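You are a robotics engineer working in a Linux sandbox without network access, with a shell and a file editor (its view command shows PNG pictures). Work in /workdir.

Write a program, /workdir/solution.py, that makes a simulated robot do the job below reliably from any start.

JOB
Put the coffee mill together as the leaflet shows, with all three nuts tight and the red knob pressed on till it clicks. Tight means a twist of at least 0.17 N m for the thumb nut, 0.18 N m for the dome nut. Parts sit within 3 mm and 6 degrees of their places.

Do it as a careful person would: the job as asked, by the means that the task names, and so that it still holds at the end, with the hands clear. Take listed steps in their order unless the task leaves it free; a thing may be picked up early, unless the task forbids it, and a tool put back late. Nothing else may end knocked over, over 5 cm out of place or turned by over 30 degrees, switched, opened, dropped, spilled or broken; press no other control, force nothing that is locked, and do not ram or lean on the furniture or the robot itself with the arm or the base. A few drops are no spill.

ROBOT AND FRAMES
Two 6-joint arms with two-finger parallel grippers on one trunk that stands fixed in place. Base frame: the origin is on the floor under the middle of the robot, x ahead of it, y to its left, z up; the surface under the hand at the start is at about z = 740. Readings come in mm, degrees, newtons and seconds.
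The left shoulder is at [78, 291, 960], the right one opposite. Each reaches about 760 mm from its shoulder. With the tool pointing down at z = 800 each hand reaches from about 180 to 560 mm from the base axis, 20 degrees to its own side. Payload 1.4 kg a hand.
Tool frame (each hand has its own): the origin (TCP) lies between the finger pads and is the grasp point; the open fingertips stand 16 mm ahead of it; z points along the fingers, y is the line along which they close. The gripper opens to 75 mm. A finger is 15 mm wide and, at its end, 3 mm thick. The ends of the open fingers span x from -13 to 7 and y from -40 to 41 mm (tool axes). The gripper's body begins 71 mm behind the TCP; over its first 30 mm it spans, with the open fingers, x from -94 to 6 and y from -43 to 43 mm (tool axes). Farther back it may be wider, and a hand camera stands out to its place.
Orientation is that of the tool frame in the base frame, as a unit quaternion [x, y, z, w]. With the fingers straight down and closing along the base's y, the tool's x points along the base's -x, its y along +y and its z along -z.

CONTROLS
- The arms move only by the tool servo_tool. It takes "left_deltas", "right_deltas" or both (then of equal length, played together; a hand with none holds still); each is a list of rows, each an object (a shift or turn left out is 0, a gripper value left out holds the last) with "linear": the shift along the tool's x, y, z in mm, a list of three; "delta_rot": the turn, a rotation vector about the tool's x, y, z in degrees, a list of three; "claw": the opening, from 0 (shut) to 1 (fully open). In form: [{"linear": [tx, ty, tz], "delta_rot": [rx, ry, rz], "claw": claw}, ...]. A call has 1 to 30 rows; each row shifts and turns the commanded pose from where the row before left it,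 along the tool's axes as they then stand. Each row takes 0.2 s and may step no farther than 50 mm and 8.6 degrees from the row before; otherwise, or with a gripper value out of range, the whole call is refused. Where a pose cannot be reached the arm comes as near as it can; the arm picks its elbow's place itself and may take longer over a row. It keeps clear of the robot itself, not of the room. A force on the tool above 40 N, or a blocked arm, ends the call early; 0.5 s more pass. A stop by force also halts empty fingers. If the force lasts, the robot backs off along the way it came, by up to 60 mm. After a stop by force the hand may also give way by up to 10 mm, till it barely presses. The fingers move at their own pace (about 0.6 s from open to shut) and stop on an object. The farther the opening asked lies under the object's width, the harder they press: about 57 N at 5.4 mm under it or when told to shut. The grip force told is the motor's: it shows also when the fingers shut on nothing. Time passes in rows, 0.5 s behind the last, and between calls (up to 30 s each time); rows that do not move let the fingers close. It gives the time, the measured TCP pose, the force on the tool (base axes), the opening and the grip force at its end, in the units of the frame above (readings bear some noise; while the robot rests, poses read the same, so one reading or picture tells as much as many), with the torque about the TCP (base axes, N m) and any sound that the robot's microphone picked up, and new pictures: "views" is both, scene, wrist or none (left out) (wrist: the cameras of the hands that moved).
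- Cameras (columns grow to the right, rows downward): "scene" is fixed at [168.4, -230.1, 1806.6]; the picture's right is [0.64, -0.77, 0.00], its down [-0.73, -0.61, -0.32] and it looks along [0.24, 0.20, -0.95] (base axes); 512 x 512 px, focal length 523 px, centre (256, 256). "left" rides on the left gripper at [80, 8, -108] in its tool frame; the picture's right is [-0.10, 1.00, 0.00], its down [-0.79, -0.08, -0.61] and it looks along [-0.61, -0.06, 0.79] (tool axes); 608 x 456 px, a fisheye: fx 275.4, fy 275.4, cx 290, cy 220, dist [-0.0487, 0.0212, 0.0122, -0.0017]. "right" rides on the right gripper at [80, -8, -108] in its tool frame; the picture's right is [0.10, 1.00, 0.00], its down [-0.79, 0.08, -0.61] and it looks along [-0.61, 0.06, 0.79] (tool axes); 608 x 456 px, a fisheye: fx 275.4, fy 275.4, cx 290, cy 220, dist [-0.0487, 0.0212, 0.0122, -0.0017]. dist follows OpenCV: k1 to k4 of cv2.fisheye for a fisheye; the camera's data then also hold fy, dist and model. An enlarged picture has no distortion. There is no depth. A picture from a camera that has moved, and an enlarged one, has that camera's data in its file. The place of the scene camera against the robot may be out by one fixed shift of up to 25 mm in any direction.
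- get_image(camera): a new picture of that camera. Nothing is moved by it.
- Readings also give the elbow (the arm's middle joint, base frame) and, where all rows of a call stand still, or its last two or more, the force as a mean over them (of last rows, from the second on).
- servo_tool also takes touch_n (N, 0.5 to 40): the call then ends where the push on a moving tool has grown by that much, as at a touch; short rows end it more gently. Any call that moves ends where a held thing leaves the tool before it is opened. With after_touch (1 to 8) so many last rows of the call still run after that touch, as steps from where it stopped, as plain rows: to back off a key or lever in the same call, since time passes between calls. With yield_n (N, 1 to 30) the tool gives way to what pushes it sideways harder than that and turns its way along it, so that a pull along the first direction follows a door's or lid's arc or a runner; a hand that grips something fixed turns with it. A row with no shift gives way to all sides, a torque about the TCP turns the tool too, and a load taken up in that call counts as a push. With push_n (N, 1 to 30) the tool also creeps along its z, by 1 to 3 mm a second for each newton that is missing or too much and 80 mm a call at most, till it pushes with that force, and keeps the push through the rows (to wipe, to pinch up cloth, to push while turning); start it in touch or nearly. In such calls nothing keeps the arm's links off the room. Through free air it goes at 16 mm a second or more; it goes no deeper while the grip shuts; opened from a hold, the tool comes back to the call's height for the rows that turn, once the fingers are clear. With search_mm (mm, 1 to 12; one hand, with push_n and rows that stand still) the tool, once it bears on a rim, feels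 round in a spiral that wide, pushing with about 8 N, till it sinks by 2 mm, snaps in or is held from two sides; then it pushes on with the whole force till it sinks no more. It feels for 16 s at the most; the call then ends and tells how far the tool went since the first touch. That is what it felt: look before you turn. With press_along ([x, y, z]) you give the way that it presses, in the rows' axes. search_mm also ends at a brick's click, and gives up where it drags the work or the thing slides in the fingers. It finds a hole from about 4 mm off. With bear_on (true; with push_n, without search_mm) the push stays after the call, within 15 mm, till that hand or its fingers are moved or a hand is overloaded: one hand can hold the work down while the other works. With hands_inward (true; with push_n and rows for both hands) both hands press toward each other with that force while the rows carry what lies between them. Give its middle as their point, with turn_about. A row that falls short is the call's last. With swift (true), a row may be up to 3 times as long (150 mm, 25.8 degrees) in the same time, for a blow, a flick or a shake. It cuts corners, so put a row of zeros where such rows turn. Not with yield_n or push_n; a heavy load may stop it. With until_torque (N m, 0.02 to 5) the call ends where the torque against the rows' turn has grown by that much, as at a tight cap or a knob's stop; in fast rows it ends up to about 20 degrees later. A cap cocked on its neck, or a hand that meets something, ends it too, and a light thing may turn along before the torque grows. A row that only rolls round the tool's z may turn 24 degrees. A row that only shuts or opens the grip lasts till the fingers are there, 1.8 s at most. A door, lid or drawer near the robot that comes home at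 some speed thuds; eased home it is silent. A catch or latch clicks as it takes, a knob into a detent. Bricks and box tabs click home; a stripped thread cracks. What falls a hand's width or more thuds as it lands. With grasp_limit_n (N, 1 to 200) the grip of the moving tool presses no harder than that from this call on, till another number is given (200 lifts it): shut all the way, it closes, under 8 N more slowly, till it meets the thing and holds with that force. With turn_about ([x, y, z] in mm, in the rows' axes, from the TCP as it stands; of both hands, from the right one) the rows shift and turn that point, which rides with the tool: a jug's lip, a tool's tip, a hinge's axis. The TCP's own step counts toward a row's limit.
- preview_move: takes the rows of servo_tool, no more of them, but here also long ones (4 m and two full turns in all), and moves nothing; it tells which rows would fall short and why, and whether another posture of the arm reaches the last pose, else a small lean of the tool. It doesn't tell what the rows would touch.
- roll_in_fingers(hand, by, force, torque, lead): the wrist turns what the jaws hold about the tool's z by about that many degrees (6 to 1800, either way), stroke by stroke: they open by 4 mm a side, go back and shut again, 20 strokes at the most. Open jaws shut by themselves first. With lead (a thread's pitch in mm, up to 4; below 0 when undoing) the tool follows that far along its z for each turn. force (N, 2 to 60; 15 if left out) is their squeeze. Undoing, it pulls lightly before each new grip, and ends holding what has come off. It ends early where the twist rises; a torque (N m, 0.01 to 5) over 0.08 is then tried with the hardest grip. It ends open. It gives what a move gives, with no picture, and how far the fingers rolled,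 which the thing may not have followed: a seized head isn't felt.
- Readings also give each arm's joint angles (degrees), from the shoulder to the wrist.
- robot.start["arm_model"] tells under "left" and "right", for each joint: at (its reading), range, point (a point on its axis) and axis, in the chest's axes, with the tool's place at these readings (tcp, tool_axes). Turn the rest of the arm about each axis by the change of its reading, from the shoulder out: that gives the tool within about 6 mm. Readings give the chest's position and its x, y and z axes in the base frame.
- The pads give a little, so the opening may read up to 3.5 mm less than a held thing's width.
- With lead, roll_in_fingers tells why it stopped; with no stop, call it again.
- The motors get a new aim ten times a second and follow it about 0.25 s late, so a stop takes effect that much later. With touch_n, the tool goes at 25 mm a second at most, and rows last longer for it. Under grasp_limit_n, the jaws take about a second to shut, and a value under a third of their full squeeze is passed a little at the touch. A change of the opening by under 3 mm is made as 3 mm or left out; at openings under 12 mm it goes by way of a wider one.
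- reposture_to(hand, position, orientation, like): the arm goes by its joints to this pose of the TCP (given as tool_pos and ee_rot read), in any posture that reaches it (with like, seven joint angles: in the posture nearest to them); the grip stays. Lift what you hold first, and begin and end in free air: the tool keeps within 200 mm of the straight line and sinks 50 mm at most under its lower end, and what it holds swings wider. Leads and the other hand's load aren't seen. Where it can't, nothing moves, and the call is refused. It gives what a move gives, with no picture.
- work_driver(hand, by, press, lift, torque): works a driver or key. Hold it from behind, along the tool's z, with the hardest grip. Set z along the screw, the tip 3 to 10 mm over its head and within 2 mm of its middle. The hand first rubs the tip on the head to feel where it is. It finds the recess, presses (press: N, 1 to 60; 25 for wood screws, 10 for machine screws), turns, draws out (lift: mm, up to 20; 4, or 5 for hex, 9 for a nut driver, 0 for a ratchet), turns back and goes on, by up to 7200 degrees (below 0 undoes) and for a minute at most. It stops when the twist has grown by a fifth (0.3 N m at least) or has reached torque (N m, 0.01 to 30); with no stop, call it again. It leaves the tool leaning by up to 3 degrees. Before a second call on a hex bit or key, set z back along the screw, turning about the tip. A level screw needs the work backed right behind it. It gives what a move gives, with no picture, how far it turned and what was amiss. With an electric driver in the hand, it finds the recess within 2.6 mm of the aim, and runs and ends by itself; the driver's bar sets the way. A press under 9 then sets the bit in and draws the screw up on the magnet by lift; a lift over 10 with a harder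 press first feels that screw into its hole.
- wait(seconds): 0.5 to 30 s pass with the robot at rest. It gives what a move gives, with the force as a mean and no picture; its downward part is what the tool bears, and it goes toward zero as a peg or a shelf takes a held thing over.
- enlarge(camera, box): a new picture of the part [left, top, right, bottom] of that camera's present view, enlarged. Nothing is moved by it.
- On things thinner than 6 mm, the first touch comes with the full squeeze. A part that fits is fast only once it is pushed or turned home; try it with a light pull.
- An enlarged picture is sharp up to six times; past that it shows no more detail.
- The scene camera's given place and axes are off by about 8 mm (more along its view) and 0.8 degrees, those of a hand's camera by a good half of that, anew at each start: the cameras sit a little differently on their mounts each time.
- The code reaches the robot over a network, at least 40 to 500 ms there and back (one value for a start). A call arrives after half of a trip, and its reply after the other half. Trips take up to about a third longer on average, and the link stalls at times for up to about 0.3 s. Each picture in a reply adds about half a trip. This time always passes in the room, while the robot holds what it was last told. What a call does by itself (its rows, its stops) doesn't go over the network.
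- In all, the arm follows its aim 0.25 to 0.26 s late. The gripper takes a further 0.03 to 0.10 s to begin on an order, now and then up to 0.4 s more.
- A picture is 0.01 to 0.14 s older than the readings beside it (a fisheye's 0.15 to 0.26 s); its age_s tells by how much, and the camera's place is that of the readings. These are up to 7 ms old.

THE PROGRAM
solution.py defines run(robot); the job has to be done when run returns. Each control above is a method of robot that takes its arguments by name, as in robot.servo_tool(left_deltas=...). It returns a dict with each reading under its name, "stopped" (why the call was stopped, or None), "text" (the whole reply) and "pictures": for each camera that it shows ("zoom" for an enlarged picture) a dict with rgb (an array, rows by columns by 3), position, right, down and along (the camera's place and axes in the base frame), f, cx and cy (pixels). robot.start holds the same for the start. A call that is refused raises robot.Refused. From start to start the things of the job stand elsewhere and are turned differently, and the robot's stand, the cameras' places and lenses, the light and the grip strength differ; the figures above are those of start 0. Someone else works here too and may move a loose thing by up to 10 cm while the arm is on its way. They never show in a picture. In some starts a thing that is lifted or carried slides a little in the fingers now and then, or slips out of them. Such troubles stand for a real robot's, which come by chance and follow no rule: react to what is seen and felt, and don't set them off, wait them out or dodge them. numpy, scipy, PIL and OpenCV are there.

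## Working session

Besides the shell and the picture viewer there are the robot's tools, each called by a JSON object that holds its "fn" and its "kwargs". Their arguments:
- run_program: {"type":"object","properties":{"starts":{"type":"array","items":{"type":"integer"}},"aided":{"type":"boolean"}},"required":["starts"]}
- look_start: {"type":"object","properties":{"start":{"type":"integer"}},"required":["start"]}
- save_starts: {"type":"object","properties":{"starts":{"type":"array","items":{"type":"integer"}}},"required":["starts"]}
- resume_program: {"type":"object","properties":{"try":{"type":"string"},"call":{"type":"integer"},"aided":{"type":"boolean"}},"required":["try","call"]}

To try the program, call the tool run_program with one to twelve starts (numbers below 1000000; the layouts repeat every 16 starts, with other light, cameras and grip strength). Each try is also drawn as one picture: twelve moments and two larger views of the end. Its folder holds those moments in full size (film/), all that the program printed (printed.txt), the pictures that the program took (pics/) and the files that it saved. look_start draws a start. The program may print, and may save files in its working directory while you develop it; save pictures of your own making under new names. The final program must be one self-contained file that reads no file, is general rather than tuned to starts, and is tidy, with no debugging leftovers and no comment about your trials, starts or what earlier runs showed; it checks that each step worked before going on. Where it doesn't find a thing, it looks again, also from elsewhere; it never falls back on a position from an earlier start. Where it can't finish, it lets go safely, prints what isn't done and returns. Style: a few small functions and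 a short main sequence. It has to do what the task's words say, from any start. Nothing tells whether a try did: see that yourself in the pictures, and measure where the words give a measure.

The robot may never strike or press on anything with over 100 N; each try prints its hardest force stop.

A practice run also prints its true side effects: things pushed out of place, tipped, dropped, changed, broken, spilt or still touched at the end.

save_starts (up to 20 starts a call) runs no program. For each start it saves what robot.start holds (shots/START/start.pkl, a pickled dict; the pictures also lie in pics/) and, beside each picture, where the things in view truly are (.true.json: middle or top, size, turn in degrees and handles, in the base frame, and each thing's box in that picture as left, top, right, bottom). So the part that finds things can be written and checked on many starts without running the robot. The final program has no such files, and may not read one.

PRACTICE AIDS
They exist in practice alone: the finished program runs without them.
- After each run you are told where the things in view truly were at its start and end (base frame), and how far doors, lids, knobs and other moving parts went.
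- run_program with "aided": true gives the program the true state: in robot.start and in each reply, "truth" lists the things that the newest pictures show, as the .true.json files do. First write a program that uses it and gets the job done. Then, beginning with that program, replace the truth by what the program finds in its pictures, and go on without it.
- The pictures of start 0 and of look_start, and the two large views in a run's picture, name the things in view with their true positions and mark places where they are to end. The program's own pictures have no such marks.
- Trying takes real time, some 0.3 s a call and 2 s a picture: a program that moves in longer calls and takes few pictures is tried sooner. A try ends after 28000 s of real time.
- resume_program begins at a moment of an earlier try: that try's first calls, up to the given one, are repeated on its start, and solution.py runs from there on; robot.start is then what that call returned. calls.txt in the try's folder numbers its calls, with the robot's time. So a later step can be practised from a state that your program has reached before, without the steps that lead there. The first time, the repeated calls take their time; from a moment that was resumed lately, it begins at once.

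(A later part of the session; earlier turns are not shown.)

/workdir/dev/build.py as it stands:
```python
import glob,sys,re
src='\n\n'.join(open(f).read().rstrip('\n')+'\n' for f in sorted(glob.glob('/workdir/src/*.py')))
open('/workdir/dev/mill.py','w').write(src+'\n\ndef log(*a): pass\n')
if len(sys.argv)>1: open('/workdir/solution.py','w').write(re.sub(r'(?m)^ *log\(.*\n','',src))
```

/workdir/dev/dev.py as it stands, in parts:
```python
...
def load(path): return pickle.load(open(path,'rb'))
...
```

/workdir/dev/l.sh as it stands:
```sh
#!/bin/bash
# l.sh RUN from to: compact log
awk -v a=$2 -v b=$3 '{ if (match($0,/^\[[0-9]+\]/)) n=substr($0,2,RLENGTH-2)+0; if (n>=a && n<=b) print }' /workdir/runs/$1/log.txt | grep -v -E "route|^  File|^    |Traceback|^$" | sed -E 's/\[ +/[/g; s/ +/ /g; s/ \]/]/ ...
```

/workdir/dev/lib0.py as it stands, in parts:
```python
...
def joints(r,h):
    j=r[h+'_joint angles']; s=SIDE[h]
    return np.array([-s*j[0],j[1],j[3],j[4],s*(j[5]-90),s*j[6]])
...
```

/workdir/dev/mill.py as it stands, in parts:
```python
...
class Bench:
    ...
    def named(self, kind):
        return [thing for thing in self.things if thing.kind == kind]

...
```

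```bash
cd /workdir/dev; W=130 ./l.sh 038_start33 700 790 | grep -v "refit mill\|base spindle"; echo ...; W=130 ./l.sh 038_start44 705 790 | grep -v "refit mill\|base spindle"; echo ...; W=150 ./l.sh 038_start37 622 690
```

```text
[700] locate lid #186 0.88 d[0.5 2.6 -0 -0.1 0.1 0.1] at [578.2 354.5 740.4] lean 0.1
[706] locate lid #187 0.90 d[1.1 -1.5 0.5 0.1 -0.1 -0.2] at [579.2 353 740.8] lean 0.1
[709] shut lid 28.8 [-0.57 -0.13 -0.62 -0.32 -0.64 0.06]
[711] refit lid #188 0.88 d[0 -0.1 -0.2 -0.1 -0.1 0] at [576.3 352.8 753.3] lean 0.8
[714] refit lid #191 0.91 d[0 -0.1 -0 -0 -0 0] at [280.9 39.9 943.1] lean 0.6
[714] miss [-1.58 -1.45 54.56 -0.32 0.18 0.14]
[718] refit lid #194 0.91 d[0 0.1 0.1 0 -0.1 0] at [278.9 40.3 905.3] lean 0.3
[718] miss [-0.66 0.24 16.86 0.25 -0.39 -1.22]
[719] lower 7 [-3.31 -0.65 12.51 -0.37 0.85 -0.07]
[720] lower 7 [-3.29 0.04 12.72 -0.13 0.86 -0.25]
[721] lower 7 [-3.2 0.16 12.52 -0.15 0.88 -0.06]
[722] lower 7 [-2.7 -0.19 12.88 -0.21 0.75 -0.08]
[725] refit lid #197 0.90 d[0 0 0.1 0.1 -0 0] at [279.1 41.3 905.4] lean 0.9
[725] miss [0.93 -2.62 17.19 -0.14 -0.67 2.78]
[728] refit lid #200 0.90 d[-0 -0 -0 -0 -0 0] at [277 39.5 905.2] lean 1.1
[728] miss [-0.6 1.34 17.13 -0.32 -0.82 2.53]
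[730] refit lid #203 0.89 d[0 0 0 0 0 0] at [278.3 40.8 905.4] lean 1.0
[730] miss [0.95 -1.98 17.13 -0.34 -0.79 2.15]
[731] lower 7 [-1.5 -2.37 13.1 -0.24 0.29 -0.16]
[732] lower 7 [-1.13 -2.08 12.71 -0.33 0.49 0.02]
[733] lower 7 [-1.32 -2.14 13.1 -0.32 0.46 0.05]
[734] lower 7 [-1.37 -0.81 12.32 0.03 0.6 0.11]
[738] refit lid #206 0.92 d[-0 -0 -0.1 0 -0.1 0] at [276.5 38.9 904.6] lean 0.5
[738] miss [-1.03 2.09 16.74 0.47 -0.22 2.84]
[740] refit lid #209 0.91 d[0 0 0.1 0 0 0] at [277.9 40.4 904.8] lean 1.1
[740] miss [0.1 -0.3 17.17 -0.28 -0.37 2.8]
[741] lower 7 [-2.32 -1.74 13.75 -0.34 0.46 0.11]
[742] lower 7 [-2.43 -1.51 13.54 -0.24 0.45 0.07]
[743] lower 7 [-2.35 -1.44 13.15 -0.25 0.48 0.08]
[744] lower 7 [-2.29 -1.44 13.22 -0.39 0.77 0.07]
Held up: the lid does not go in.
[744] !! the lid does not go in <assemble mount enter>
[748] carry lid left 1.08 0.82 [315 207.5 739.8] 0.0
[750] refit lid #210 0.90 d[-0.1 -0.1 -0.1 -0.1 0.1 0] at [314.6 206.1 762.6] lean 0.3
[757] locate lid #211 0.86 d[0.2 -1.1 0.2 -0.1 0 -0] at [316.1 207.8 740] lean 0.1
[759] case case #212 0.90 d[2.2 1.8 0.1 0.1 -0.1 0.3] at [281.2 41.8 740.1] lean 0.2
[759] fetch lid left 0.0 (np.float64(1.0), np.float64(0.96))
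[763] locate lid #213 0.92 d[0.1 0.1 0.4 0.1 0.1 -0.2] at [316 207.8 740.3] lean 0.1
[766] locate lid #214 0.94 d[0.8 -0.6 0.3 -0 -0 0] at [316.5 208.7 740.6] lean 0.1
[768] shut lid 28.8 [0.11 0.15 -0.52 0.02 -0.07 -0.05]
[770] refit lid #215 0.91 d[-0.1 -0.5 -0.2 0.1 0.2 0] at [315.6 209.2 760.1] lean 0.2
[772] refit lid #218 0.92 d[-0.1 -0.1 -0.1 -0.1 -0 0] at [279.5 40.5 941.7] lean 0.8
[772] miss [0.81 -1.64 54.05 -0.02 0.63 -0.25]
[780] refit lid #221 0.92 d[0 0 0 -0 0 0] at [278.4 41.1 904.8] lean 1.5
[780] miss [0.31 0.03 17.25 -0.32 -0.19 1.97]
[781] lower 7 [0.41 -0.55 7.73 -0.27 0.15 -0.05]
[782] lower -2 [0.47 -1.24 -0.19 -0.35 0.11 0.04]
[786] mounted lid #224 0.90 d[0.2 0.5 -0.9 1 0.6 0.2] at [279 40.4 886.5] lean 0.5 [0.38 -0.72 -1.03 0.72 0.57 0.04]
== checkpoint 8 786
== done lid clock None
[786] fetch collar right 8.0 (np.float64(0.92), np.float64(0.91))
...
[707] shut lid 28.8 [-0.78 -0.01 -0.85 0.1 -0.2 0.68]
[709] refit lid #186 0.86 d[0.1 0.3 -0.6 0.1 -0 0] at [558.2 250.5 754.9] lean 0.7
[711] refit lid #189 0.89 d[-0.1 -0.1 -0.1 -0.1 -0.2 0] at [281.7 33.8 944.2] lean 0.8
[711] miss [1.56 -2.84 54.15 -1.09 -0.83 -0.17]
[718] refit lid #192 0.89 d[0.1 0.1 0.2 0 -0.1 0] at [280.9 37.6 907.9] lean 1.3
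[718] miss [0.84 0.17 18.1 0.08 -0.59 2.37]
[722] refit lid #195 0.88 d[0 -0 0 0 -0 0] at [280.1 37.9 905.7] lean 1.5
[722] miss [-0.29 0.43 15.55 0.43 -0.45 2.62]
[723] lower 7 [1.32 -0.47 10.94 0.03 -0.66 0.3]
[724] lower 7 [1.12 -0.74 10.98 -0.22 -0.71 0.09]
[725] lower 7 [0.72 -0.83 11.12 -0.47 -0.76 -0.01]
[726] lower 7 [1.06 -1.19 11.6 -0.47 -0.76 -0.04]
[729] refit lid #198 0.89 d[0 0 0 0.4 -0.2 0] at [280 37.3 906.8] lean 1.4
[729] miss [0.1 -0.26 17.2 0.41 0.02 -3]
[730] lower 7 [0.96 -2.57 11.88 -0.28 -0.53 -0.56]
[731] lower 7 [1.02 -2.63 11.79 -0.28 -0.53 -0.4]
[732] lower 7 [1.13 -2.25 11.59 -0.64 -0.65 -0.23]
[733] lower 7 [1.09 -2.19 11.79 -0.62 -0.65 -0.07]
[737] refit lid #201 0.89 d[-0 -0 -0.1 0.1 0.1 0] at [280 37.3 906.7] lean 1.1
[737] miss [0.15 -0.07 16.71 0.07 0.44 2.59]
[738] lower 7 [2.79 -1.61 11.25 -0.84 -0.9 0.26]
[739] lower 7 [2.51 -1.5 11.43 -0.67 -0.73 0.1]
[740] lower 7 [2.24 -1.21 11.26 -0.67 -0.74 0.09]
[741] lower 7 [2.04 -0.95 11.53 -0.76 -0.81 0.06]
Held up: the lid does not go in.
[741] !! the lid does not go in <assemble mount enter>
[745] carry lid left 0.72 0.86 [310 -132.5 739.8] 0.0
[747] refit lid #202 0.86 d[-0 -0 -0.2 0.1 0.2 0] at [310.2 -131.3 759.6] lean 0.5
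[753] locate lid #203 0.90 d[5 -3.4 -0.5 0.3 0.1 0] at [312.7 -137.9 739.3] lean 0.3
[755] case case #204 0.97 d[-1.2 2.2 0.1 1.1 -0.3 -0.2] at [276.8 38.7 740.1] lean 1.1
[755] fetch lid right 0.0 (np.float64(1.0), np.float64(0.94))
[760] locate lid #205 0.86 d[-1.5 0.4 0.9 -0.3 0.1 0.7] at [311.5 -136.8 740.2] lean 0.1
[763] locate lid #206 0.87 d[0.5 -0.5 0 -0 -0.1 0] at [311.7 -137.4 740.2] lean 0.0
[765] shut lid 28.2 [0.38 0.33 -0.8 -0.03 0.24 0.21]
[767] refit lid #207 0.87 d[-0.6 0.4 -0.5 -0.2 -0.1 0] at [313 -136.6 760.9] lean 0.3
[770] refit lid #210 0.88 d[-0.1 0.1 0.3 0.4 -0.3 -0] at [280.4 36.7 945.1] lean 1.5
[770] miss [0.48 0.49 54.65 0.69 -1.32 -0.74]
[776] refit lid #213 0.88 d[0.1 -0.1 -0.2 0 -0 0] at [281.6 37.6 907.1] lean 1.1
[776] miss [-1.33 0.34 17.59 -0.31 -0.18 -0.94]
[785] refit lid #216 0.88 d[0 0 0 -0 -0.1 0] at [280.6 38.5 908.7] lean 1.8
[785] miss [0.39 -0.13 19.15 -0.76 -0.62 -2.21]
[786] lower 7 [-1.08 -2.96 12.92 -0.64 0.27 -0.29]
[787] lower 7 [-1.3 -2.78 12.41 -0.73 0.3 -0.21]
[788] lower 7 [-0.11 -1.49 8.54 -0.18 -0.13 -0.19]
[789] lower -2 [-0.13 -1.06 -0.13 -0.24 -0.13 -0.18]
...
[624] refit mill #180 0.85 d[-0.4 -0.6 -0 -0 0.1 -0.1] at [326.6 -82.8 739.9] lean 0.5
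[624] base spindle #181 0.45 d[0.1 -0.2 0 0.2 0.1 0.9] at [326 -83.4 822.7] lean 1.7
[624] refit lid #182 0.85 d[0 -0 -0.1 0.1 -0.1 0] at [325.6 -85.9 907.9] lean 1.0
[624] miss [0.35 0.43 17.27 -0.47 -0.96 1.46]
[625] lower 7 [-0.3 1.35 9.17 -0.11 -0.03 0.22]
[626] lower -2 [-1.08 1.23 -3.17 -0.1 0.2 0.21]
[630] refit mill #183 0.82 d[0.4 -1 1.1 -0.2 -0.1 0] at [325.4 -83.4 741] lean 0.2
[630] base spindle #184 0.26 d[-0.2 -0.2 0 0.2 -0.2 -0.8] at [325.1 -83.8 823.8] lean 1.8
[630] mounted lid #185 0.33 d[1.1 -0.7 3 -0 -0.3 0] at [325 -85.3 891.6] lean 1.4 [0.06 0.51 -0.19 -0.1 -0.12 0.21]
Held up: the lid is not on the mill.
[630] !! the lid is not on the mill <assemble mount leave see>
[637] case case #186 0.92 d[-0.8 1.5 -0.4 0.2 0.3 -0.3] at [327.1 -82.3 739.6] lean 0.3
[639] refit mill #187 0.75 d[0.2 0.1 -0.3 0.4 0.1 -0.1] at [327.7 -82.4 739.3] lean 0.7
[639] base spindle #188 0.48 d[0.4 0.1 -0 -0.1 0.4 1.6] at [326.7 -83 822] lean 1.7
[639] mounted lid #189 0.36 d[1.3 -1.1 4 0.1 0.1 1.6] at [325.9 -85.1 890.8] lean 2.0 [-0.09 -0.27 0.79 0.31 0.09 0.21]
[642] refit mill #190 0.77 d[4.4 0.8 0.7 -0 -0.2 -0.2] at [328.5 -87.1 740] lean 0.5
[642] base spindle #191 0.73 d[-0.6 0.4 -0 -0.4 -0.6 -1.9] at [327.5 -87.4 822.7] lean 1.3
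[642] mounted lid #192 0.81 d[0.1 -0.6 -0.3 -1.3 -1.1 -1.9] at [326.5 -87.9 887.3] lean 0.2 [-0.42 0.24 -3.44 -1.25 -0.45 -1.37]
== checkpoint 8 642
== done lid clock None
[642] fetch collar right 0.0 (np.float64(1.0), np.float64(0.92))
[646] locate collar #193 0.87 d[0.9 -0.1 0.6 -0 0.1 -0.1] at [250 70.6 739.8] lean 0.1
[649] locate collar #194 0.88 d[-1.5 1 0 -0.1 -0.2 0.4] at [249 72 739.9] lean 0.2
[651] shut collar 32.4 [0.19 -0.41 -0.73 -0.26 -0.52 0.26]
[653] slipped collar #195 0.79 d[0.2 -0.1 -1 0.2 -0.1 -10] at [249.3 72.5 759.8] lean 0.3
[653] refit collar #196 0.79 d[0.3 -0.4 -0.6 -0.2 -0.1 0] at [249.2 72.2 760.2] lean 0.3
[656] refit mill #197 0.76 d[-3.9 -1 0.4 -0.3 0 0.8] at [327.1 -83.2 740.3] lean 0.3
[656] base spindle #198 0.38 d[-0 0 -0 -0 -0 0.5] at [326.6 -83.5 823.1] lean 1.1
[656] refit collar #199 0.89 d[-0 -0 0.1 0.1 0.1 -0] at [325.1 -90.5 946.6] lean 1.6
[656] miss [1.68 4.76 41.66 0.46 0.74 -1.21]
[663] refit mill #200 0.82 d[0.3 0.5 -0.4 -0.2 0 -0.2] at [327.3 -83.4 739.9] lean 0.1
[663] base spindle #201 0.53 d[0.1 0 0 -0 0.1 0] at [327.1 -83.8 822.7] lean 1.0
[663] refit collar #202 0.88 d[-0 0.1 -0.1 0.1 -0 -0] at [325.2 -85.3 937.6] lean 0.5
[663] miss [1.1 -0.61 32.94 0.37 -0.24 -2.38]
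[667] refit mill #203 0.80 d[-0.4 -0.4 -0.1 0.1 0 -0] at [327 -83 739.8] lean 0.2
[667] base spindle #204 0.49 d[0.1 0 0 -0 0.1 0] at [326.6 -83.3 822.6] lean 1.0
[667] refit collar #205 0.88 d[-0 -0 0 0.1 0 -0] at [326.2 -85.6 937.9] lean 0.5
[667] miss [-0.11 0.46 33.36 0.65 -0.1 -3.7]
[668] lower 24 [0.96 0.36 21.55 0.2 -0.26 0.24]
[669] lower 7.55 [0.04 0.11 6.97 0.02 0.46 -0.16]
[670] lower -2 [-0.17 0.09 -2.43 0.05 0.08 -0.09]
[674] refit mill #206 0.85 d[0.4 -0.2 -0.5 -0 0 -0] at [326.8 -83.4 739.4] lean 0.2
[674] base spindle #207 0.32 d[-0.1 0 -0 -0 -0.1 1.3] at [326.5 -83.8 822.1] lean 1.0
[674] mounted collar #208 0.43 d[-0.3 -0.2 3.7 0.1 -0.6 0] at [326.4 -84.9 905.3] lean 0.7 [-0.47 -0.13 1.22 0.13 -0.48 -0.09]
Held up: the collar is not on the mill.
[674] !! the collar is not on the mill <assemble mount leave see>
[681] case case #209 0.89 d[2.4 0.7 -0 -0.3 -0.5 -0.3] at [327.3 -86.2 740] lean 0.5
[683] refit mill #210 0.78 d[0.1 -0.9 -1 0.2 0.6 0.2] at [326.7 -85.6 738.9] lean 0.2
[683] base spindle #211 0.38 d[0 0.2 0 -0.2 0 1.8] at [326.6 -86 821.7] lean 0.8
[683] mounted collar #212 0.84 d[0 -1.3 -0.4 0.9 0.1 0] at [326.2 -86.2 900.9] lean 0.6 [-0.15 -1.16 -2.8 0.92 0.17 -0.09]
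== checkpoint 9 683
== done collar clock None
[685] refit mill #213 0.74 d[-1.5 -0.2 2.5 0.7 -0.5 0.1] at [327.4 -84.7 741.5] lean 0.7
[685] base spindle #214 0.76 d[-0.3 -0.4 -0.1 0.4 -0.3 -0.2] at [326.2 -84.4 824.1] lean 1.5
[685] square square #215 0.79 d[-0 -0 -0 -0 -0 0.2] at [326.1 -84.4 824.1] lean 1.5
[685] fetch crank right 0.0 (np.float64(1.0), np.float64(0.87))
[689] locate crank #216 0.91 d[-0.3 -2.8 0.5 0.1 -0.3 0.4] at [365.4 -251.7 740.5] lean 0.2
```

```bash
cd /workdir/dev; grep -E "(mounted|base) spindle|== done|mounted (ring|hopper|bush)" ../runs/038_start37/log.txt | sed -E 's/ +/ /g' | cut -c1-150 | head -50; for r in ../runs/038_start*; do python - $r <<'EOF'
import sys,pickle
from dev import *
r=sys.argv[1]
print(r[-2:],*[ '%.1f'%load(f'{r}/{k}.pkl')[1].named('spindle')[0].local[2,3] for k in range(2,10)], '|', *['%.1f,%.1f'%tuple(load(f'{r}/{k}.pkl')[1].named('spindle')[0].local[:2,3]) for k in (2,6,9)])
EOF
done
```

```text
== done drawer clock None
[281] mounted spindle #67 found 0.82 moved [-1.4 -1. 2.6 0.4 0. 0.5] at [327.8 -84.6 821.9] lean 0.6 [-0.13 -0.18 3.69 0.76 -0.22 0.12]
== done spindle clock None
[311] mounted ring burr #76 found 0.88 moved [ 0.1 -0.3 1.1 1. 0.5 -0.4] at [326.5 -84.8 831.7] lean 0.6 [ 0.1 -0.51 1.37 1.06 0.45 -0.36]
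== done ring burr clock None
[350] mounted hopper #90 found 0.87 moved [-0.1 0.2 0.1 -0.1 0.3 -0.3] at [326.1 -83.8 839.3] lean 0.5 [ 0.31 0.22 0.17 -0.06 0.34 -0.19]
== done hopper clock None
[352] mounted hopper #92 found 0.87 moved [ 0. -0.1 0.2 -0.1 0.2 0. ] at [325.2 -83.4 839.5] lean 0.4 [ 0.27 0.14 0.16 -0.07 0.18 -0.17]
== done thumb nut clock 993.9
[445] mounted hopper #120 found 0.88 moved [-0. -0. 0.4 0.1 -0.6 0.3] at [328.4 -87. 839.8] lean 0.3 [ 0.46 0.16 0.38 0.06 -0.59 0.13]
== done thumb nut clock 1206.3
[546] mounted hopper #151 found 0.87 moved [-0.2 -0.1 0.3 0.1 -0. -0.3] at [326.2 -85.8 839.4] lean 0.5 [ 0.28 0.12 0.28 0.12 -0. -0.16]
[564] base spindle #156 found 0.83 moved [ 0.2 -0.3 -0. 0.3 0.2 0.8] at [327.1 -85.2 822.4] lean 1.1
[571] base spindle #160 found 0.81 moved [-0. 0. 0. -0. -0. -0.4] at [326.4 -85.1 822.3] lean 1.1
[574] base spindle #163 found 0.82 moved [ 0. -0.1 -0. 0.1 -0. 1.2] at [326.5 -84.9 822.6] lean 1.2
[594] mounted bush #170 found 0.76 moved [ 0.5 -1.2 1.4 0.7 -0.2 0. ] at [325.1 -84.3 875.3] lean 1.3 [ 0.13 -0.42 -1.18 1.02 -0.04 0.38]
== done bush clock None
[610] base spindle #175 found 0.00 moved [ 0. 0. -0. 0. 0. 0.] at [329. -81.6 822.1] lean 1.7
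[621] base spindle #178 found 0.28 moved [-0. -0.1 0. 0.1 -0. -0.3] at [326.6 -83.8 822.7] lean 1.5
[624] base spindle #181 found 0.45 moved [ 0.1 -0.2 0. 0.2 0.1 0.9] at [326. -83.4 822.7] lean 1.7
[630] base spindle #184 found 0.26 moved [-0.2 -0.2 0. 0.2 -0.2 -0.8] at [325.1 -83.8 823.8] lean 1.8
[639] base spindle #188 found 0.48 moved [ 0.4 0.1 -0. -0.1 0.4 1.6] at [326.7 -83. 822. ] lean 1.7
[642] base spindle #191 found 0.73 moved [-0.6 0.4 -0. -0.4 -0.6 -1.9] at [327.5 -87.4 822.7] lean 1.3
== done lid clock None
[656] base spindle #198 found 0.38 moved [-0. 0. -0. -0. -0. 0.5] at [326.6 -83.5 823.1] lean 1.1
[663] base spindle #201 found 0.53 moved [ 0.1 0. 0. -0. 0.1 0. ] at [327.1 -83.8 822.7] lean 1.0
[667] base spindle #204 found 0.49 moved [ 0.1 0. 0. -0. 0.1 0. ] at [326.6 -83.3 822.6] lean 1.0
[674] base spindle #207 found 0.32 moved [-0.1 0. -0. -0. -0.1 1.3] at [326.5 -83.8 822.1] lean 1.0
[683] base spindle #211 found 0.38 moved [ 0. 0.2 0. -0.2 0. 1.8] at [326.6 -86. 821.7] lean 0.8
== done collar clock None
[685] base spindle #214 found 0.76 moved [-0.3 -0.4 -0.1 0.4 -0.3 -0.2] at [326.2 -84.4 824.1] lean 1.5
[701] base spindle #220 found 0.56 moved [ 0. 0.2 -0. -0.2 0. -1.4] at [329.2 -86.3 822.8] lean 1.2
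[705] base spindle #224 found 0.07 moved [ 0. 0. 0. -0. 0. 0.] at [326.9 -84.8 823.5] lean 1.0
[708] base spindle #228 found 0.42 moved [ 0. 0.1 -0. -0.1 0. 0.6] at [328. -85.7 822.2] lean 1.0
[710] base spindle #232 found 0.08 moved [-0. 0. 0. -0. -0. 0.] at [328. -85.6 823.1] lean 1.4
[718] base spindle #236 found 0.38 moved [ 0. -0. -0. 0. 0. 0.2] at [327.7 -84.4 821.9] lean 1.2
== done crank clock None
== done dome nut clock 1896.4
== done knob clock None
32 78.9 78.9 78.9 78.9 78.9 78.9 78.9 78.9 | -0.0,0.1 -0.0,0.1 -0.0,0.1
33 80.4 80.4 80.4 80.4 80.4 80.3 80.2 80.2 | 0.2,-0.0 0.2,-0.0 0.1,-0.0
34 79.7 79.7 79.7 79.7 79.7 79.7 79.7 79.6 | 0.3,-0.1 0.3,-0.1 0.3,-0.1
37 82.7 82.7 82.7 82.7 82.7 82.7 82.7 82.7 | 0.1,-0.2 0.1,-0.2 0.2,-0.1
39 79.9 79.9 79.9 79.9 79.9 79.9 79.8 79.9 | -0.3,0.1 -0.3,0.1 -0.2,0.1
40 80.1 80.1 80.1 80.1 80.1 80.1 80.1 80.0 | -0.1,0.1 -0.1,0.1 -0.1,0.1
41 78.9 78.9 78.9 78.9 78.9 79.0 78.9 78.9 | 0.3,-0.2 0.3,-0.2 0.4,-0.2
42 80.2 80.2 80.2 80.2 80.2 80.1 80.1 80.2 | 0.1,0.2 0.1,0.2 0.1,0.3
43 80.2 80.2 80.2 80.2 80.2 80.2 80.2 80.1 | -0.3,0.1 -0.3,0.1 -0.3,0.1
44 81.6 81.6 81.6 81.6 81.6 81.5 81.5 81.5 | 0.1,0.3 0.1,0.3 -0.0,0.2
45 78.7 78.7 78.7 78.7 78.7 78.7 78.7 78.7 | 0.2,-0.2 0.2,-0.2 0.2,-0.2
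47 79.3 79.3 79.3 79.3 79.3 79.3 79.2 79.2 | -0.2,0.1 -0.2,0.1 -0.1,0.0
```

```bash
cd /workdir/dev; cat > jj.sh <<'EOF'
#!/bin/bash
awk -v a=$2 -v b=$3 '$1>=a && $1<=b {printf "%d %d q", $1,$3; for(i=4;i<=9;i++) printf " %.1f",$i; printf " | o"; for(i=10;i<=15;i++) printf " %.1f",$i-$(i-6); printf " | F %.1f %.1f %.1f T %.2f w %.1f\n",$16,$17,$18,$21,$22}' /workdir/runs/$1/joints.txt
EOF
chmod +x jj.sh; W=130 ./l.sh 038_start45 230 275; ./jj.sh 038_start45 236 246; W=130 ./l.sh 038_start45 588 612;  ./jj.sh 038_start45 591 597; W=130 ./l.sh 038_start43 990 1012; ./jj.sh 038_start43 996 1003
```

```text
[230] lower -2 [0.62 0.2 -0.8 0.37 -0.01 -0.31]
[234] refit mill #47 0.92 d[-0.2 0.6 -0.2 0 -0 -0] at [390 154.5 739.6] lean 0.2
[234] mounted spindle #48 0.88 d[-0.1 0.1 0.5 -0.4 0.3 0.4] at [390.1 154.5 818.3] lean 0.2 [0.28 -0.1 -0.25 -0.07 0.28 0.13]
== checkpoint 2 234
== done spindle clock None
[234] fetch ring burr left 24.0 (np.float64(0.76), np.float64(0.46))
[239] locate ring burr #49 0.81 d[1.2 -2.4 -0.7 0.7 0.2 -0.9] at [531.3 231.9 739.2] lean 0.3
[245] locate ring burr #50 0.80 d[-1.8 1.6 0.3 0.1 -0.1 -29.6] at [531.4 229.5 739.4] lean 0.4
Held up: the left arm can't reach there.
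[245] !! the left arm can't reach there <assemble <lambda> mount __init__ fetch pick_up take approach settle move follow>
[252] case case #51 0.95 d[0.2 -0.3 -0.2 0 0.2 -0.1] at [390.2 154.3 739.8] lean 0.2
[252] fetch ring burr left 16.0 (np.float64(0.7), np.float64(0.52))
[257] locate ring burr #52 0.82 d[-0.2 0.4 -0.6 0.2 -0.3 30.1] at [531 229.3 738.9] lean 0.5
Held up: the left arm can't reach there.
[257] !! the left arm can't reach there <assemble <lambda> mount __init__ fetch pick_up take approach move follow>
[265] case case #53 0.96 d[0.2 0.3 0.3 0.1 0 0.4] at [390 154.7 740.3] lean 0.1
[265] fetch ring burr left 24.0 (np.float64(0.76), np.float64(0.45))
[269] locate ring burr #54 0.88 d[0.5 0.9 0.9 -0.4 0.4 -0.4] at [530.1 229 739.8] lean 0.2
[274] locate ring burr #55 0.77 d[0.1 -1.4 -0.4 -0.1 0.1 1] at [531 230.1 739.4] lean 0.2
236 -1 q -19.9 -5.7 94.6 80.1 -0.2 -0.3 | o -0.1 0.5 -0.0 -0.2 0.2 0.2 | F -1.5 -0.5 -0.2 T -0.04 w 39.9
237 1 q -4.8 52.4 68.1 61.9 -25.3 -91.2 | o 0.0 -0.0 -0.4 0.5 0.2 0.1 | F 0.6 0.0 -0.4 T 0.02 w 56.4
238 1 q -4.8 52.2 68.3 61.6 -25.2 -91.1 | o 0.0 0.1 -0.7 0.8 0.2 0.0 | F 1.5 -0.6 -0.6 T -0.02 w 56.4
240 1 q -4.2 53.5 66.0 64.7 -25.9 -92.9 | o 0.0 -0.2 0.1 -0.6 0.1 0.1 | F -1.4 0.7 0.4 T -0.02 w 56.4
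241 1 q -4.3 53.4 65.1 64.2 -24.9 -92.9 | o 0.0 0.4 0.1 0.7 -0.3 -0.1 | F 2.2 0.0 0.2 T 0.01 w 56.4
242 1 q -4.3 53.5 65.5 65.6 -25.4 -92.6 | o 0.0 0.3 -0.2 -0.6 0.0 0.1 | F -2.8 0.2 -0.4 T -0.04 w 56.4
243 1 q -4.4 53.6 65.2 64.7 -25.5 -92.7 | o 0.0 0.2 -0.0 0.3 0.1 -0.0 | F -6.2 0.3 0.3 T -0.01 w 56.4
244 1 q -4.2 56.7 69.5 57.5 -26.1 -92.5 | o 0.0 -0.2 -0.3 0.5 0.2 -0.2 | F -1.7 -0.5 -0.6 T 0.02 w 56.4
246 1 q -4.3 56.6 69.5 57.4 -26.1 -92.7 | o 0.0 -0.2 -0.4 0.5 0.1 -0.1 | F -0.5 -0.5 -0.2 T 0.00 w 56.4
[588] refit mill #140 0.88 d[0.8 1.2 0.3 0.3 -0.3 -0.3] at [391 153.7 739.9] lean 0.5
[588] nut thumb nut #141 0.86 d[0.3 0.1 -1.2 0 0 -0] at [395.1 220.9 842.8] lean 0.5 [0.25 0.1 -0.16 0.03 0.02 -0]
== checkpoint 6 589
== done thumb nut clock 1311.1
[591] refit mill #142 0.90 d[1.3 2.4 -0.4 -0.3 -0.1 0.5] at [390.9 156.1 739.5] lean 0.3
[591] mounted hopper #143 0.90 d[-0.1 -0.1 0.5 -0.1 -0 -0.2] at [391.2 155.8 840] lean 0.3 [0.21 -0.42 0.51 -0.06 -0.02 0.02]
[591] fetch bush left 16.0 (np.float64(0.7), np.float64(0.6))
[596] locate bush #144 0.98 d[4.5 -6 1.8 0.3 0.3 0.9] at [474.2 -100.3 741.5] lean 0.2
Held up: the left arm can't reach there.
[596] !! the left arm can't reach there <assemble mount_bush mount __init__ fetch pick_up take approach move follow>
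[604] case case #145 0.94 d[-2.8 -1.6 -0.3 0.1 0.2 -0.4] at [389.7 152.9 739.7] lean 0.2
[606] refit mill #146 0.91 d[-0.1 1 0 0 -0.5 0.2] at [389.5 154.2 739.7] lean 0.3
[606] mounted hopper #147 0.89 d[-0 -0.1 0.5 0.4 0.1 -0.1] at [389.8 153.9 840.2] lean 0.3 [0.13 -0.42 0.45 0.35 0.1 -0.11]
[606] fetch bush left 24.0 (np.float64(0.76), np.float64(0.55))
[610] locate bush #148 0.94 d[-3 4.4 -0.7 -0.3 -0 0.1] at [471.2 -95.9 740.9] lean 0.1
592 1 q -23.6 7.6 87.2 74.7 -2.0 -7.2 | o 0.0 0.3 -0.4 0.0 0.3 0.1 | F -1.4 1.1 -0.3 T -0.05 w 34.0
593 1 q -35.3 73.7 28.2 74.1 -17.2 104.3 | o 0.2 0.3 2.0 0.4 0.0 -0.2 | F 1.0 0.2 3.8 T -0.04 w 34.0
594 1 q -35.2 73.9 28.6 74.2 -17.1 104.2 | o 0.1 0.0 1.6 0.2 -0.0 -0.2 | F 2.8 -1.4 1.1 T -0.01 w 34.0
595 1 q -35.2 74.1 28.4 74.3 -17.1 104.3 | o 0.0 -0.1 1.7 0.1 -0.0 -0.2 | F 5.9 -3.0 1.3 T -0.03 w 34.0
597 1 q -35.1 74.4 27.7 74.7 -17.2 104.3 | o -0.0 -0.5 0.9 -0.4 0.0 -0.0 | F 4.5 -4.0 0.3 T 0.02 w 34.0
[992] firm 0.34 24.8 [-1.79 -0.03 0.12 -0.12 -0.29 -2.61]
[995] refit mill #306 0.86 d[0.7 -0.3 -0.4 0 0.3 0.5] at [269.2 35.5 739.6] lean 0.4
[995] base crank #307 0.15 d[0.6 -0.4 -4.1 0.1 5.9 0] at [268 36.9 911.5] lean 6.0 [-0.54 -0.05 -0.03 0.03 6.3 0.04] -118.94365295
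[995] nut dome nut #308 0.88 d[0.3 -0.4 1.5 0 0 0] at [268.9 36.6 924.7] lean 0.4 [0.31 -0.41 1.54 0.01 0.03 0]
== checkpoint 11 999
== done dome nut clock 2068.0
Held up: the right arm was held up: out of reach.
[1001] !! the right arm was held up: out of reach <assemble mount_knob turn_crank watch_crank watch travel follow send>
[1008] case case #309 0.88 d[-0.6 -0.5 0.1 -0 0.5 -0.5] at [268.5 34.5 740.1] lean 0.5
[1010] refit mill #310 0.86 d[-0.4 1.3 -0.5 0.1 -0.3 0.1] at [267.8 35.7 739.6] lean 0.2
[1010] base crank #311 0.87 d[-2.1 -14 0.3 0.1 -0.4 -19.6] at [268.3 35.6 911.5] lean 0.2 [0.24 0.01 -0.1 0 0.03 -19.64] -138.6293
[1010] crank -138.63 138.63
996 1 q -43.6 13.7 91.5 73.5 -0.9 91.3 | o 0.0 -0.4 -0.1 -0.1 -0.2 -0.0 | F 0.8 -1.5 -0.5 T 0.02 w 35.9
997 1 q 19.8 -5.2 94.3 80.3 0.3 -0.1 | o 0.2 0.1 0.3 0.0 -0.4 0.1 | F 1.6 0.0 1.8 T 0.00 w 35.9
998 -1 q 21.6 12.5 157.2 -64.1 81.0 9.5 | o -0.9 -0.1 -0.7 -2.6 -6.2 1.5 | F 0.7 1.0 -1.0 T 0.08 w 41.9
999 -1 q 21.6 -1.0 153.8 -42.2 85.8 11.8 | o -0.2 1.1 0.3 -6.9 -4.8 -2.1 | F -2.5 0.4 -0.9 T -0.14 w 41.9
1000 -1 q 21.8 -3.2 152.7 -32.9 86.5 15.1 | o 34.3 15.4 -79.7 110.2 -86.3 -17.5 | F -0.2 1.0 -4.4 T -0.10 w 41.9
1001 -1 q 21.9 -3.3 152.1 -29.4 86.5 17.2 | o -0.1 0.1 0.6 -3.5 0.0 -2.1 | F 0.7 -1.0 -0.9 T -0.03 w 41.9
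1002 1 q 19.8 -5.2 94.3 80.3 0.4 -0.0 | o 0.2 -0.0 0.3 -0.0 -0.5 0.0 | F -0.7 0.6 -0.4 T 0.02 w 35.9
1003 1 q 19.8 -5.2 94.3 80.3 0.4 -0.0 | o 0.0 -0.1 -0.0 -0.0 -0.0 -0.0 | F -0.1 0.3 -0.7 T -0.02 w 49.7
```

```bash
cd /workdir/dev; W=150 ./l.sh 038_start32 880 1060 | grep -v "refit mill"
```

```text
[885] base crank #279 0.44 d[-0.3 -1.7 0.8 0.1 -2.2 -0.9] at [303.5 -21.2 912.3] lean 2.7 [-0.32 -0.23 -0.14 0.05 3.13 -0.86] 144.50849135040258
[893] base crank #281 0.69 d[1.4 0.8 -1.2 0.2 2.5 0.3] at [302 -31 912.6] lean 4.6 [0.6 0.38 0.37 0.19 5.61 0.33] 144.8485827148613
[893] ends [15 -215]
[896] base crank #283 0.73 d[-0.3 0.1 -0.3 0.1 0.5 -0] at [301.3 -30.2 912.2] lean 5.5 [0.17 0.48 0.46 0.29 6.14 -0.05] 144.81497950057363
[896] refit dome nut #284 0.80 d[0 0.2 0.3 0.1 -0.3 -0] at [302.3 -31.1 934] lean 1.2
[896] miss [0.63 1.19 10.61 0.44 0.58 -2.73]
[898] base crank #286 0.71 d[-0.1 0.2 0.1 -0.1 -0.1 0] at [302.2 -30.8 912.2] lean 5.4 [0.08 0.67 0.49 0.21 6.08 0.02] 144.8494933170259
[898] refit dome nut #287 0.81 d[-0 0.1 0.1 0.1 -0.3 -0] at [302.1 -30.1 934.2] lean 1.2
[898] miss [-0.25 -0.54 10.89 0.22 0.51 -2.15]
[899] lower 3.7 [-2.29 -0.85 7.98 0.23 0.45 -0.14]
[900] lower 3.7 [-1.97 -0.73 7.49 0.27 1.12 -0.04]
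[901] lower 3.7 [-1.99 -0.28 7.49 0.27 1.12 -0.04]
[902] lower 3.7 [-2.14 -0.29 7.82 0.33 0.77 -0.02]
[904] started [-0.78 0.22 5.4 0.82 0.25 130.08]
[907] base crank #289 0.61 d[-0.3 -0.7 -0.9 -0.3 0.9 -1.1] at [302.4 -31.9 911.8] lean 6.2 [-0.43 0.63 0.29 -0.12 6.99 -1.04] 143.7927816037754
[907] nut dome nut #290 0.78 d[-0.4 -0 0.9 0 -0 0] at [303 -30.8 929.4] lean 0.8 [-0.8 -0.1 6.25 0.01 -0 0]
[908] stroke 0.0 24.9 [-0.05 -2.24 0.87 -0.39 0.38 -0.28]
[910] stroke 0.0 25.5 [0.78 -2.83 0.48 -0.51 0.52 -0.54]
[912] stroke 0.0 24.9 [1.17 -2.89 -1.23 -0.6 0.63 -0.7]
[914] stroke 0.02 25.5 [-0.16 -2.57 -0.89 -0.54 0.58 -0.45]
[917] base crank #292 0.48 d[-0.2 -0.8 -0.4 0 0.4 -1] at [302.1 -32.4 911.8] lean 6.7 [-0.71 0.54 0.2 -0.22 7.4 -0.98] 142.79517364092334
[917] nut dome nut #293 0.78 d[-0.7 -0.1 -2.7 -0 -0 0] at [302.6 -31.1 926.7] lean 0.8 [-0.95 -0.25 3.54 -0 -0.02 0]
[918] stroke 0.03 24.9 [0.19 -3.13 -0.41 -0.58 0.5 -0.68]
[920] stroke 0.02 25.5 [-0.39 -3.53 -0.05 -0.67 0.44 -0.52]
[922] stroke 0.06 24.9 [0.21 -3.33 0.21 -0.6 0.53 -0.43]
[924] stroke 0.1 25.5 [-0.39 -3.2 0.57 -0.64 0.69 -0.84]
[927] base crank #295 0.47 d[-0.4 -1 -0.1 0.3 -0.2 -0.8] at [303.3 -33.6 911.5] lean 6.5 [-1.05 0.1 -0.04 -0.07 7.15 -0.8] 141.98470363859317
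[927] nut dome nut #296 0.47 d[0.1 0.3 -2.4 0 -0 0] at [303.5 -32.9 924.3] lean 0.8 [-0.22 -0.18 1.1 0.01 -0 0]
[928] stroke 0.1 24.9 [-0.09 -4.35 -0.11 -0.99 0.54 -0.97]
[930] stroke 0.13 24.1 [-0.08 1.16 0.32 0.25 0.4 -0.79]
[932] stroke 0.01 23.5 [-0.43 2.3 0.83 0.54 0.49 -0.37]
[934] stroke 0.07 23.2 [-0.51 2.73 0.56 0.38 0.59 -0.38]
[937] base crank #298 0.36 d[-0.7 -0.6 5.3 0.2 -7.3 -0.7] at [303.6 -33 912.1] lean 1.1 [0.11 -0.05 0.04 0.03 -0.18 -0.65] 141.33577413200715
[937] nut dome nut #299 0.86 d[0.6 0.4 2 0 0 -0] at [303.2 -34.3 926.6] lean 0.9 [0.56 0.43 2.98 0.01 0.01 -0]
[938] stroke 0.04 23.2 [-0.49 2.23 1.53 0.32 0.55 -0.2]
[941] base crank #301 0.70 d[-1.3 1.7 4.3 -0.2 -6.2 2.3] at [302.8 -33.2 912] lean 0.5 [-0.75 0.15 -0.06 -0.15 0.94 2.3] 144.28549203986356
[941] nut dome nut #302 0.46 d[0.3 0 -1.7 -0 0 -0] at [302.7 -33.3 924.9] lean 0.6 [0.04 0.06 1.3 -0 0 -0]
Held up: the right hand has caught on something.
[942] !! the right hand has caught on something <assemble screw_dome_nut finish tighten settle>
[953] case case #303 0.88 d[-2.2 -2.8 -0.7 -0.5 -0.2 0.5] at [300.8 -29.9 739.3] lean 0.5
[955] base crank #305 0.82 d[0.6 -0.3 0.6 0 -1 -1.7] at [302.4 -30.7 911.9] lean 0.1 [0.07 1.06 -0.18 -0.11 -0.04 -1.71] 142.5783469829926
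[955] steadying (np.float64(0.6660076817537375), np.float64(166.5783469829926)) 142.58
[957] base crank #307 0.80 d[0.1 0 -0.1 0 0.1 0.1] at [302.3 -30.4 911.7] lean 0.2 [0.07 1 -0.17 -0.11 0.06 0.13] 142.713143625322
[957] crank 142.71 23.87
[962] base crank #309 0.81 d[-0.3 -1.3 0.3 0.1 -0.3 -0.1] at [303.4 -27.8 912.2] lean 0.6 [-0.17 -0.24 -0.05 -0.04 -0.19 -0.12] 142.5900073693948
[977] base crank #311 0.87 d[-0.1 -0.8 -0.2 0.1 0.3 -1.5] at [301.9 -28.5 910.9] lean 0.2 [-0.29 0.05 -0.07 0.08 0.08 -1.49] 165.0867973324505
[977] crank 165.09 1.49
[982] base crank #313 0.83 d[0.6 -0.1 -0 0.1 0 -0.3] at [301.7 -30.1 911.8] lean 0.3 [0.32 0.12 -0.08 0.22 0.1 -0.26] 164.82786002751567
[982] mounted dome nut #314 0.90 d[-1.2 -0.8 -0.8 0.5 -1 -0] at [301.7 -29.5 925.1] lean 0.8 [-0.6 -0.33 1.57 0.47 -0.98 -0]
[987] base crank #316 0.87 d[0 -0 -0.5 -0.3 0.5 -0.2] at [301.8 -29.5 911.1] lean 0.4 [0.26 0.16 -0.23 -0.06 0.59 -0.2] 164.62946831561294
[987] mounted dome nut #317 0.90 d[0.3 -0.1 -0.7 0.1 0.9 -0] at [301.7 -28.8 923.8] lean 0.5 [-0.49 -0.39 0.88 0.56 -0.11 -0]
[997] base crank #319 0.80 d[-0.4 0 0.6 -0.1 -0.4 -0] at [302.5 -27.9 911.1] lean 0.4 [-0.02 0.15 0.09 -0.18 0.22 -0.02] 164.60974967945998
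[1002] base crank #321 0.84 d[0.4 -0.1 -0.5 0.3 0.4 0] at [302.3 -29 912.4] lean 0.3 [0.31 0.09 -0.11 0.12 0.61 0.02] 164.6280091172848
[1002] ends [225 -5]
[1005] base crank #323 0.42 d[-0.4 -0.5 0.7 -0.1 -0.9 -0.4] at [303.2 -32.4 911.6] lean 0.6 [0.09 -0.18 -0.07 0.05 -0.27 -0.4] 164.22864066287053
[1005] nut dome nut #324 0.42 d[0.5 0.8 2.7 -0.6 0.1 0] at [303.1 -32.4 926.8] lean 0.4 [-0.05 -0.1 3.61 -0 -0 0]
[1006] stroke 0.07 23.2 [-0.26 3.59 3.2 0.78 0.14 -0.2]
[1008] stroke 0.05 23.2 [-0.75 3.98 3.61 1.04 0.11 -0.35]
[1010] stroke 0.0 24.9 [-0.04 2.9 3.52 0.88 0.07 -0.36]
[1013] base crank #326 0.40 d[-0.2 0.2 -0.4 -0 0.7 -0.1] at [302.8 -32.6 911.3] lean 0.5 [-0.27 0.07 0.04 0.04 0.38 -0.11] 164.12217920987834
[1013] nut dome nut #327 0.39 d[0.1 0.1 0.1 -0 0 -0] at [303 -32.5 923.8] lean 0.5 [0.14 0.15 0.97 -0 0 -0]
Held up: the right hand has caught on something.
[1014] !! the right hand has caught on something <assemble screw_dome_nut finish tighten settle>
Held up: the right arm can't reach there.
[1019] !! the right arm can't reach there <free_hands withdraw move follow>
[1028] case case #328 0.88 d[-3.6 -2.8 0.2 -0.4 -0.1 0.6] at [300.4 -29.5 740.2] lean 0.4
[1030] base crank #330 0.81 d[-0.3 -5.4 -0.3 -0.2 0.4 -8.4] at [302.9 -31.4 911.7] lean 0.2 [0.18 0.33 -0.11 -0.09 0.1 -8.38] 155.85105422689222
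[1030] steadying (np.float64(0.5382487396338), np.float64(179.85105422689222)) 155.85
[1032] base crank #332 0.79 d[-0 0.1 0 0.1 0 0.3] at [301.9 -31.3 911.2] lean 0.5 [0.12 0.32 -0.08 -0.02 0.13 0.26] 156.11471209309855
[1032] crank 156.11 23.74
[1037] base crank #334 0.80 d[-0.4 -0.3 0.2 0 -0.2 -0.4] at [303.4 -28 913.5] lean 0.4 [-0.22 0.24 0 -0.01 -0.03 -0.36] 155.75816918128453
[1051] base crank #336 0.87 d[0.1 -0.4 -0.3 0 0.2 -0.8] at [302.2 -28.7 911] lean 0.3 [-0.13 0.49 -0.13 0.01 0.22 -0.85] 179.00470660414925
[1051] crank 179.0 0.85
[1056] base crank #338 0.82 d[0.3 -0.7 0.3 0 -0.3 -0.3] at [302.1 -29.8 911.7] lean 0.5 [0.21 -0.06 -0.04 0.03 -0.1 -0.25] 178.7506023193315
[1056] mounted dome nut #339 0.90 d[-0.6 -0.6 2 0.8 -0.5 -0] at [301.5 -29.7 925.3] lean 0.7 [0.08 -0.62 1.99 0.81 -0.54 -0]
[1059] base crank #341 0.82 d[0.1 -0.1 -0.1 0 0.4 0.3] at [302.5 -30.3 911.5] lean 0.1 [0.24 -0.37 0.14 0.08 0.26 0.29] 179.03637790251173
[1059] mounted dome nut #342 0.87 d[-0.1 0.4 -1.8 -0.4 0.3 -0] at [302 -30.3 923.1] lean 0.2 [0.23 -0.47 0.16 0.41 -0.2 -0]
```

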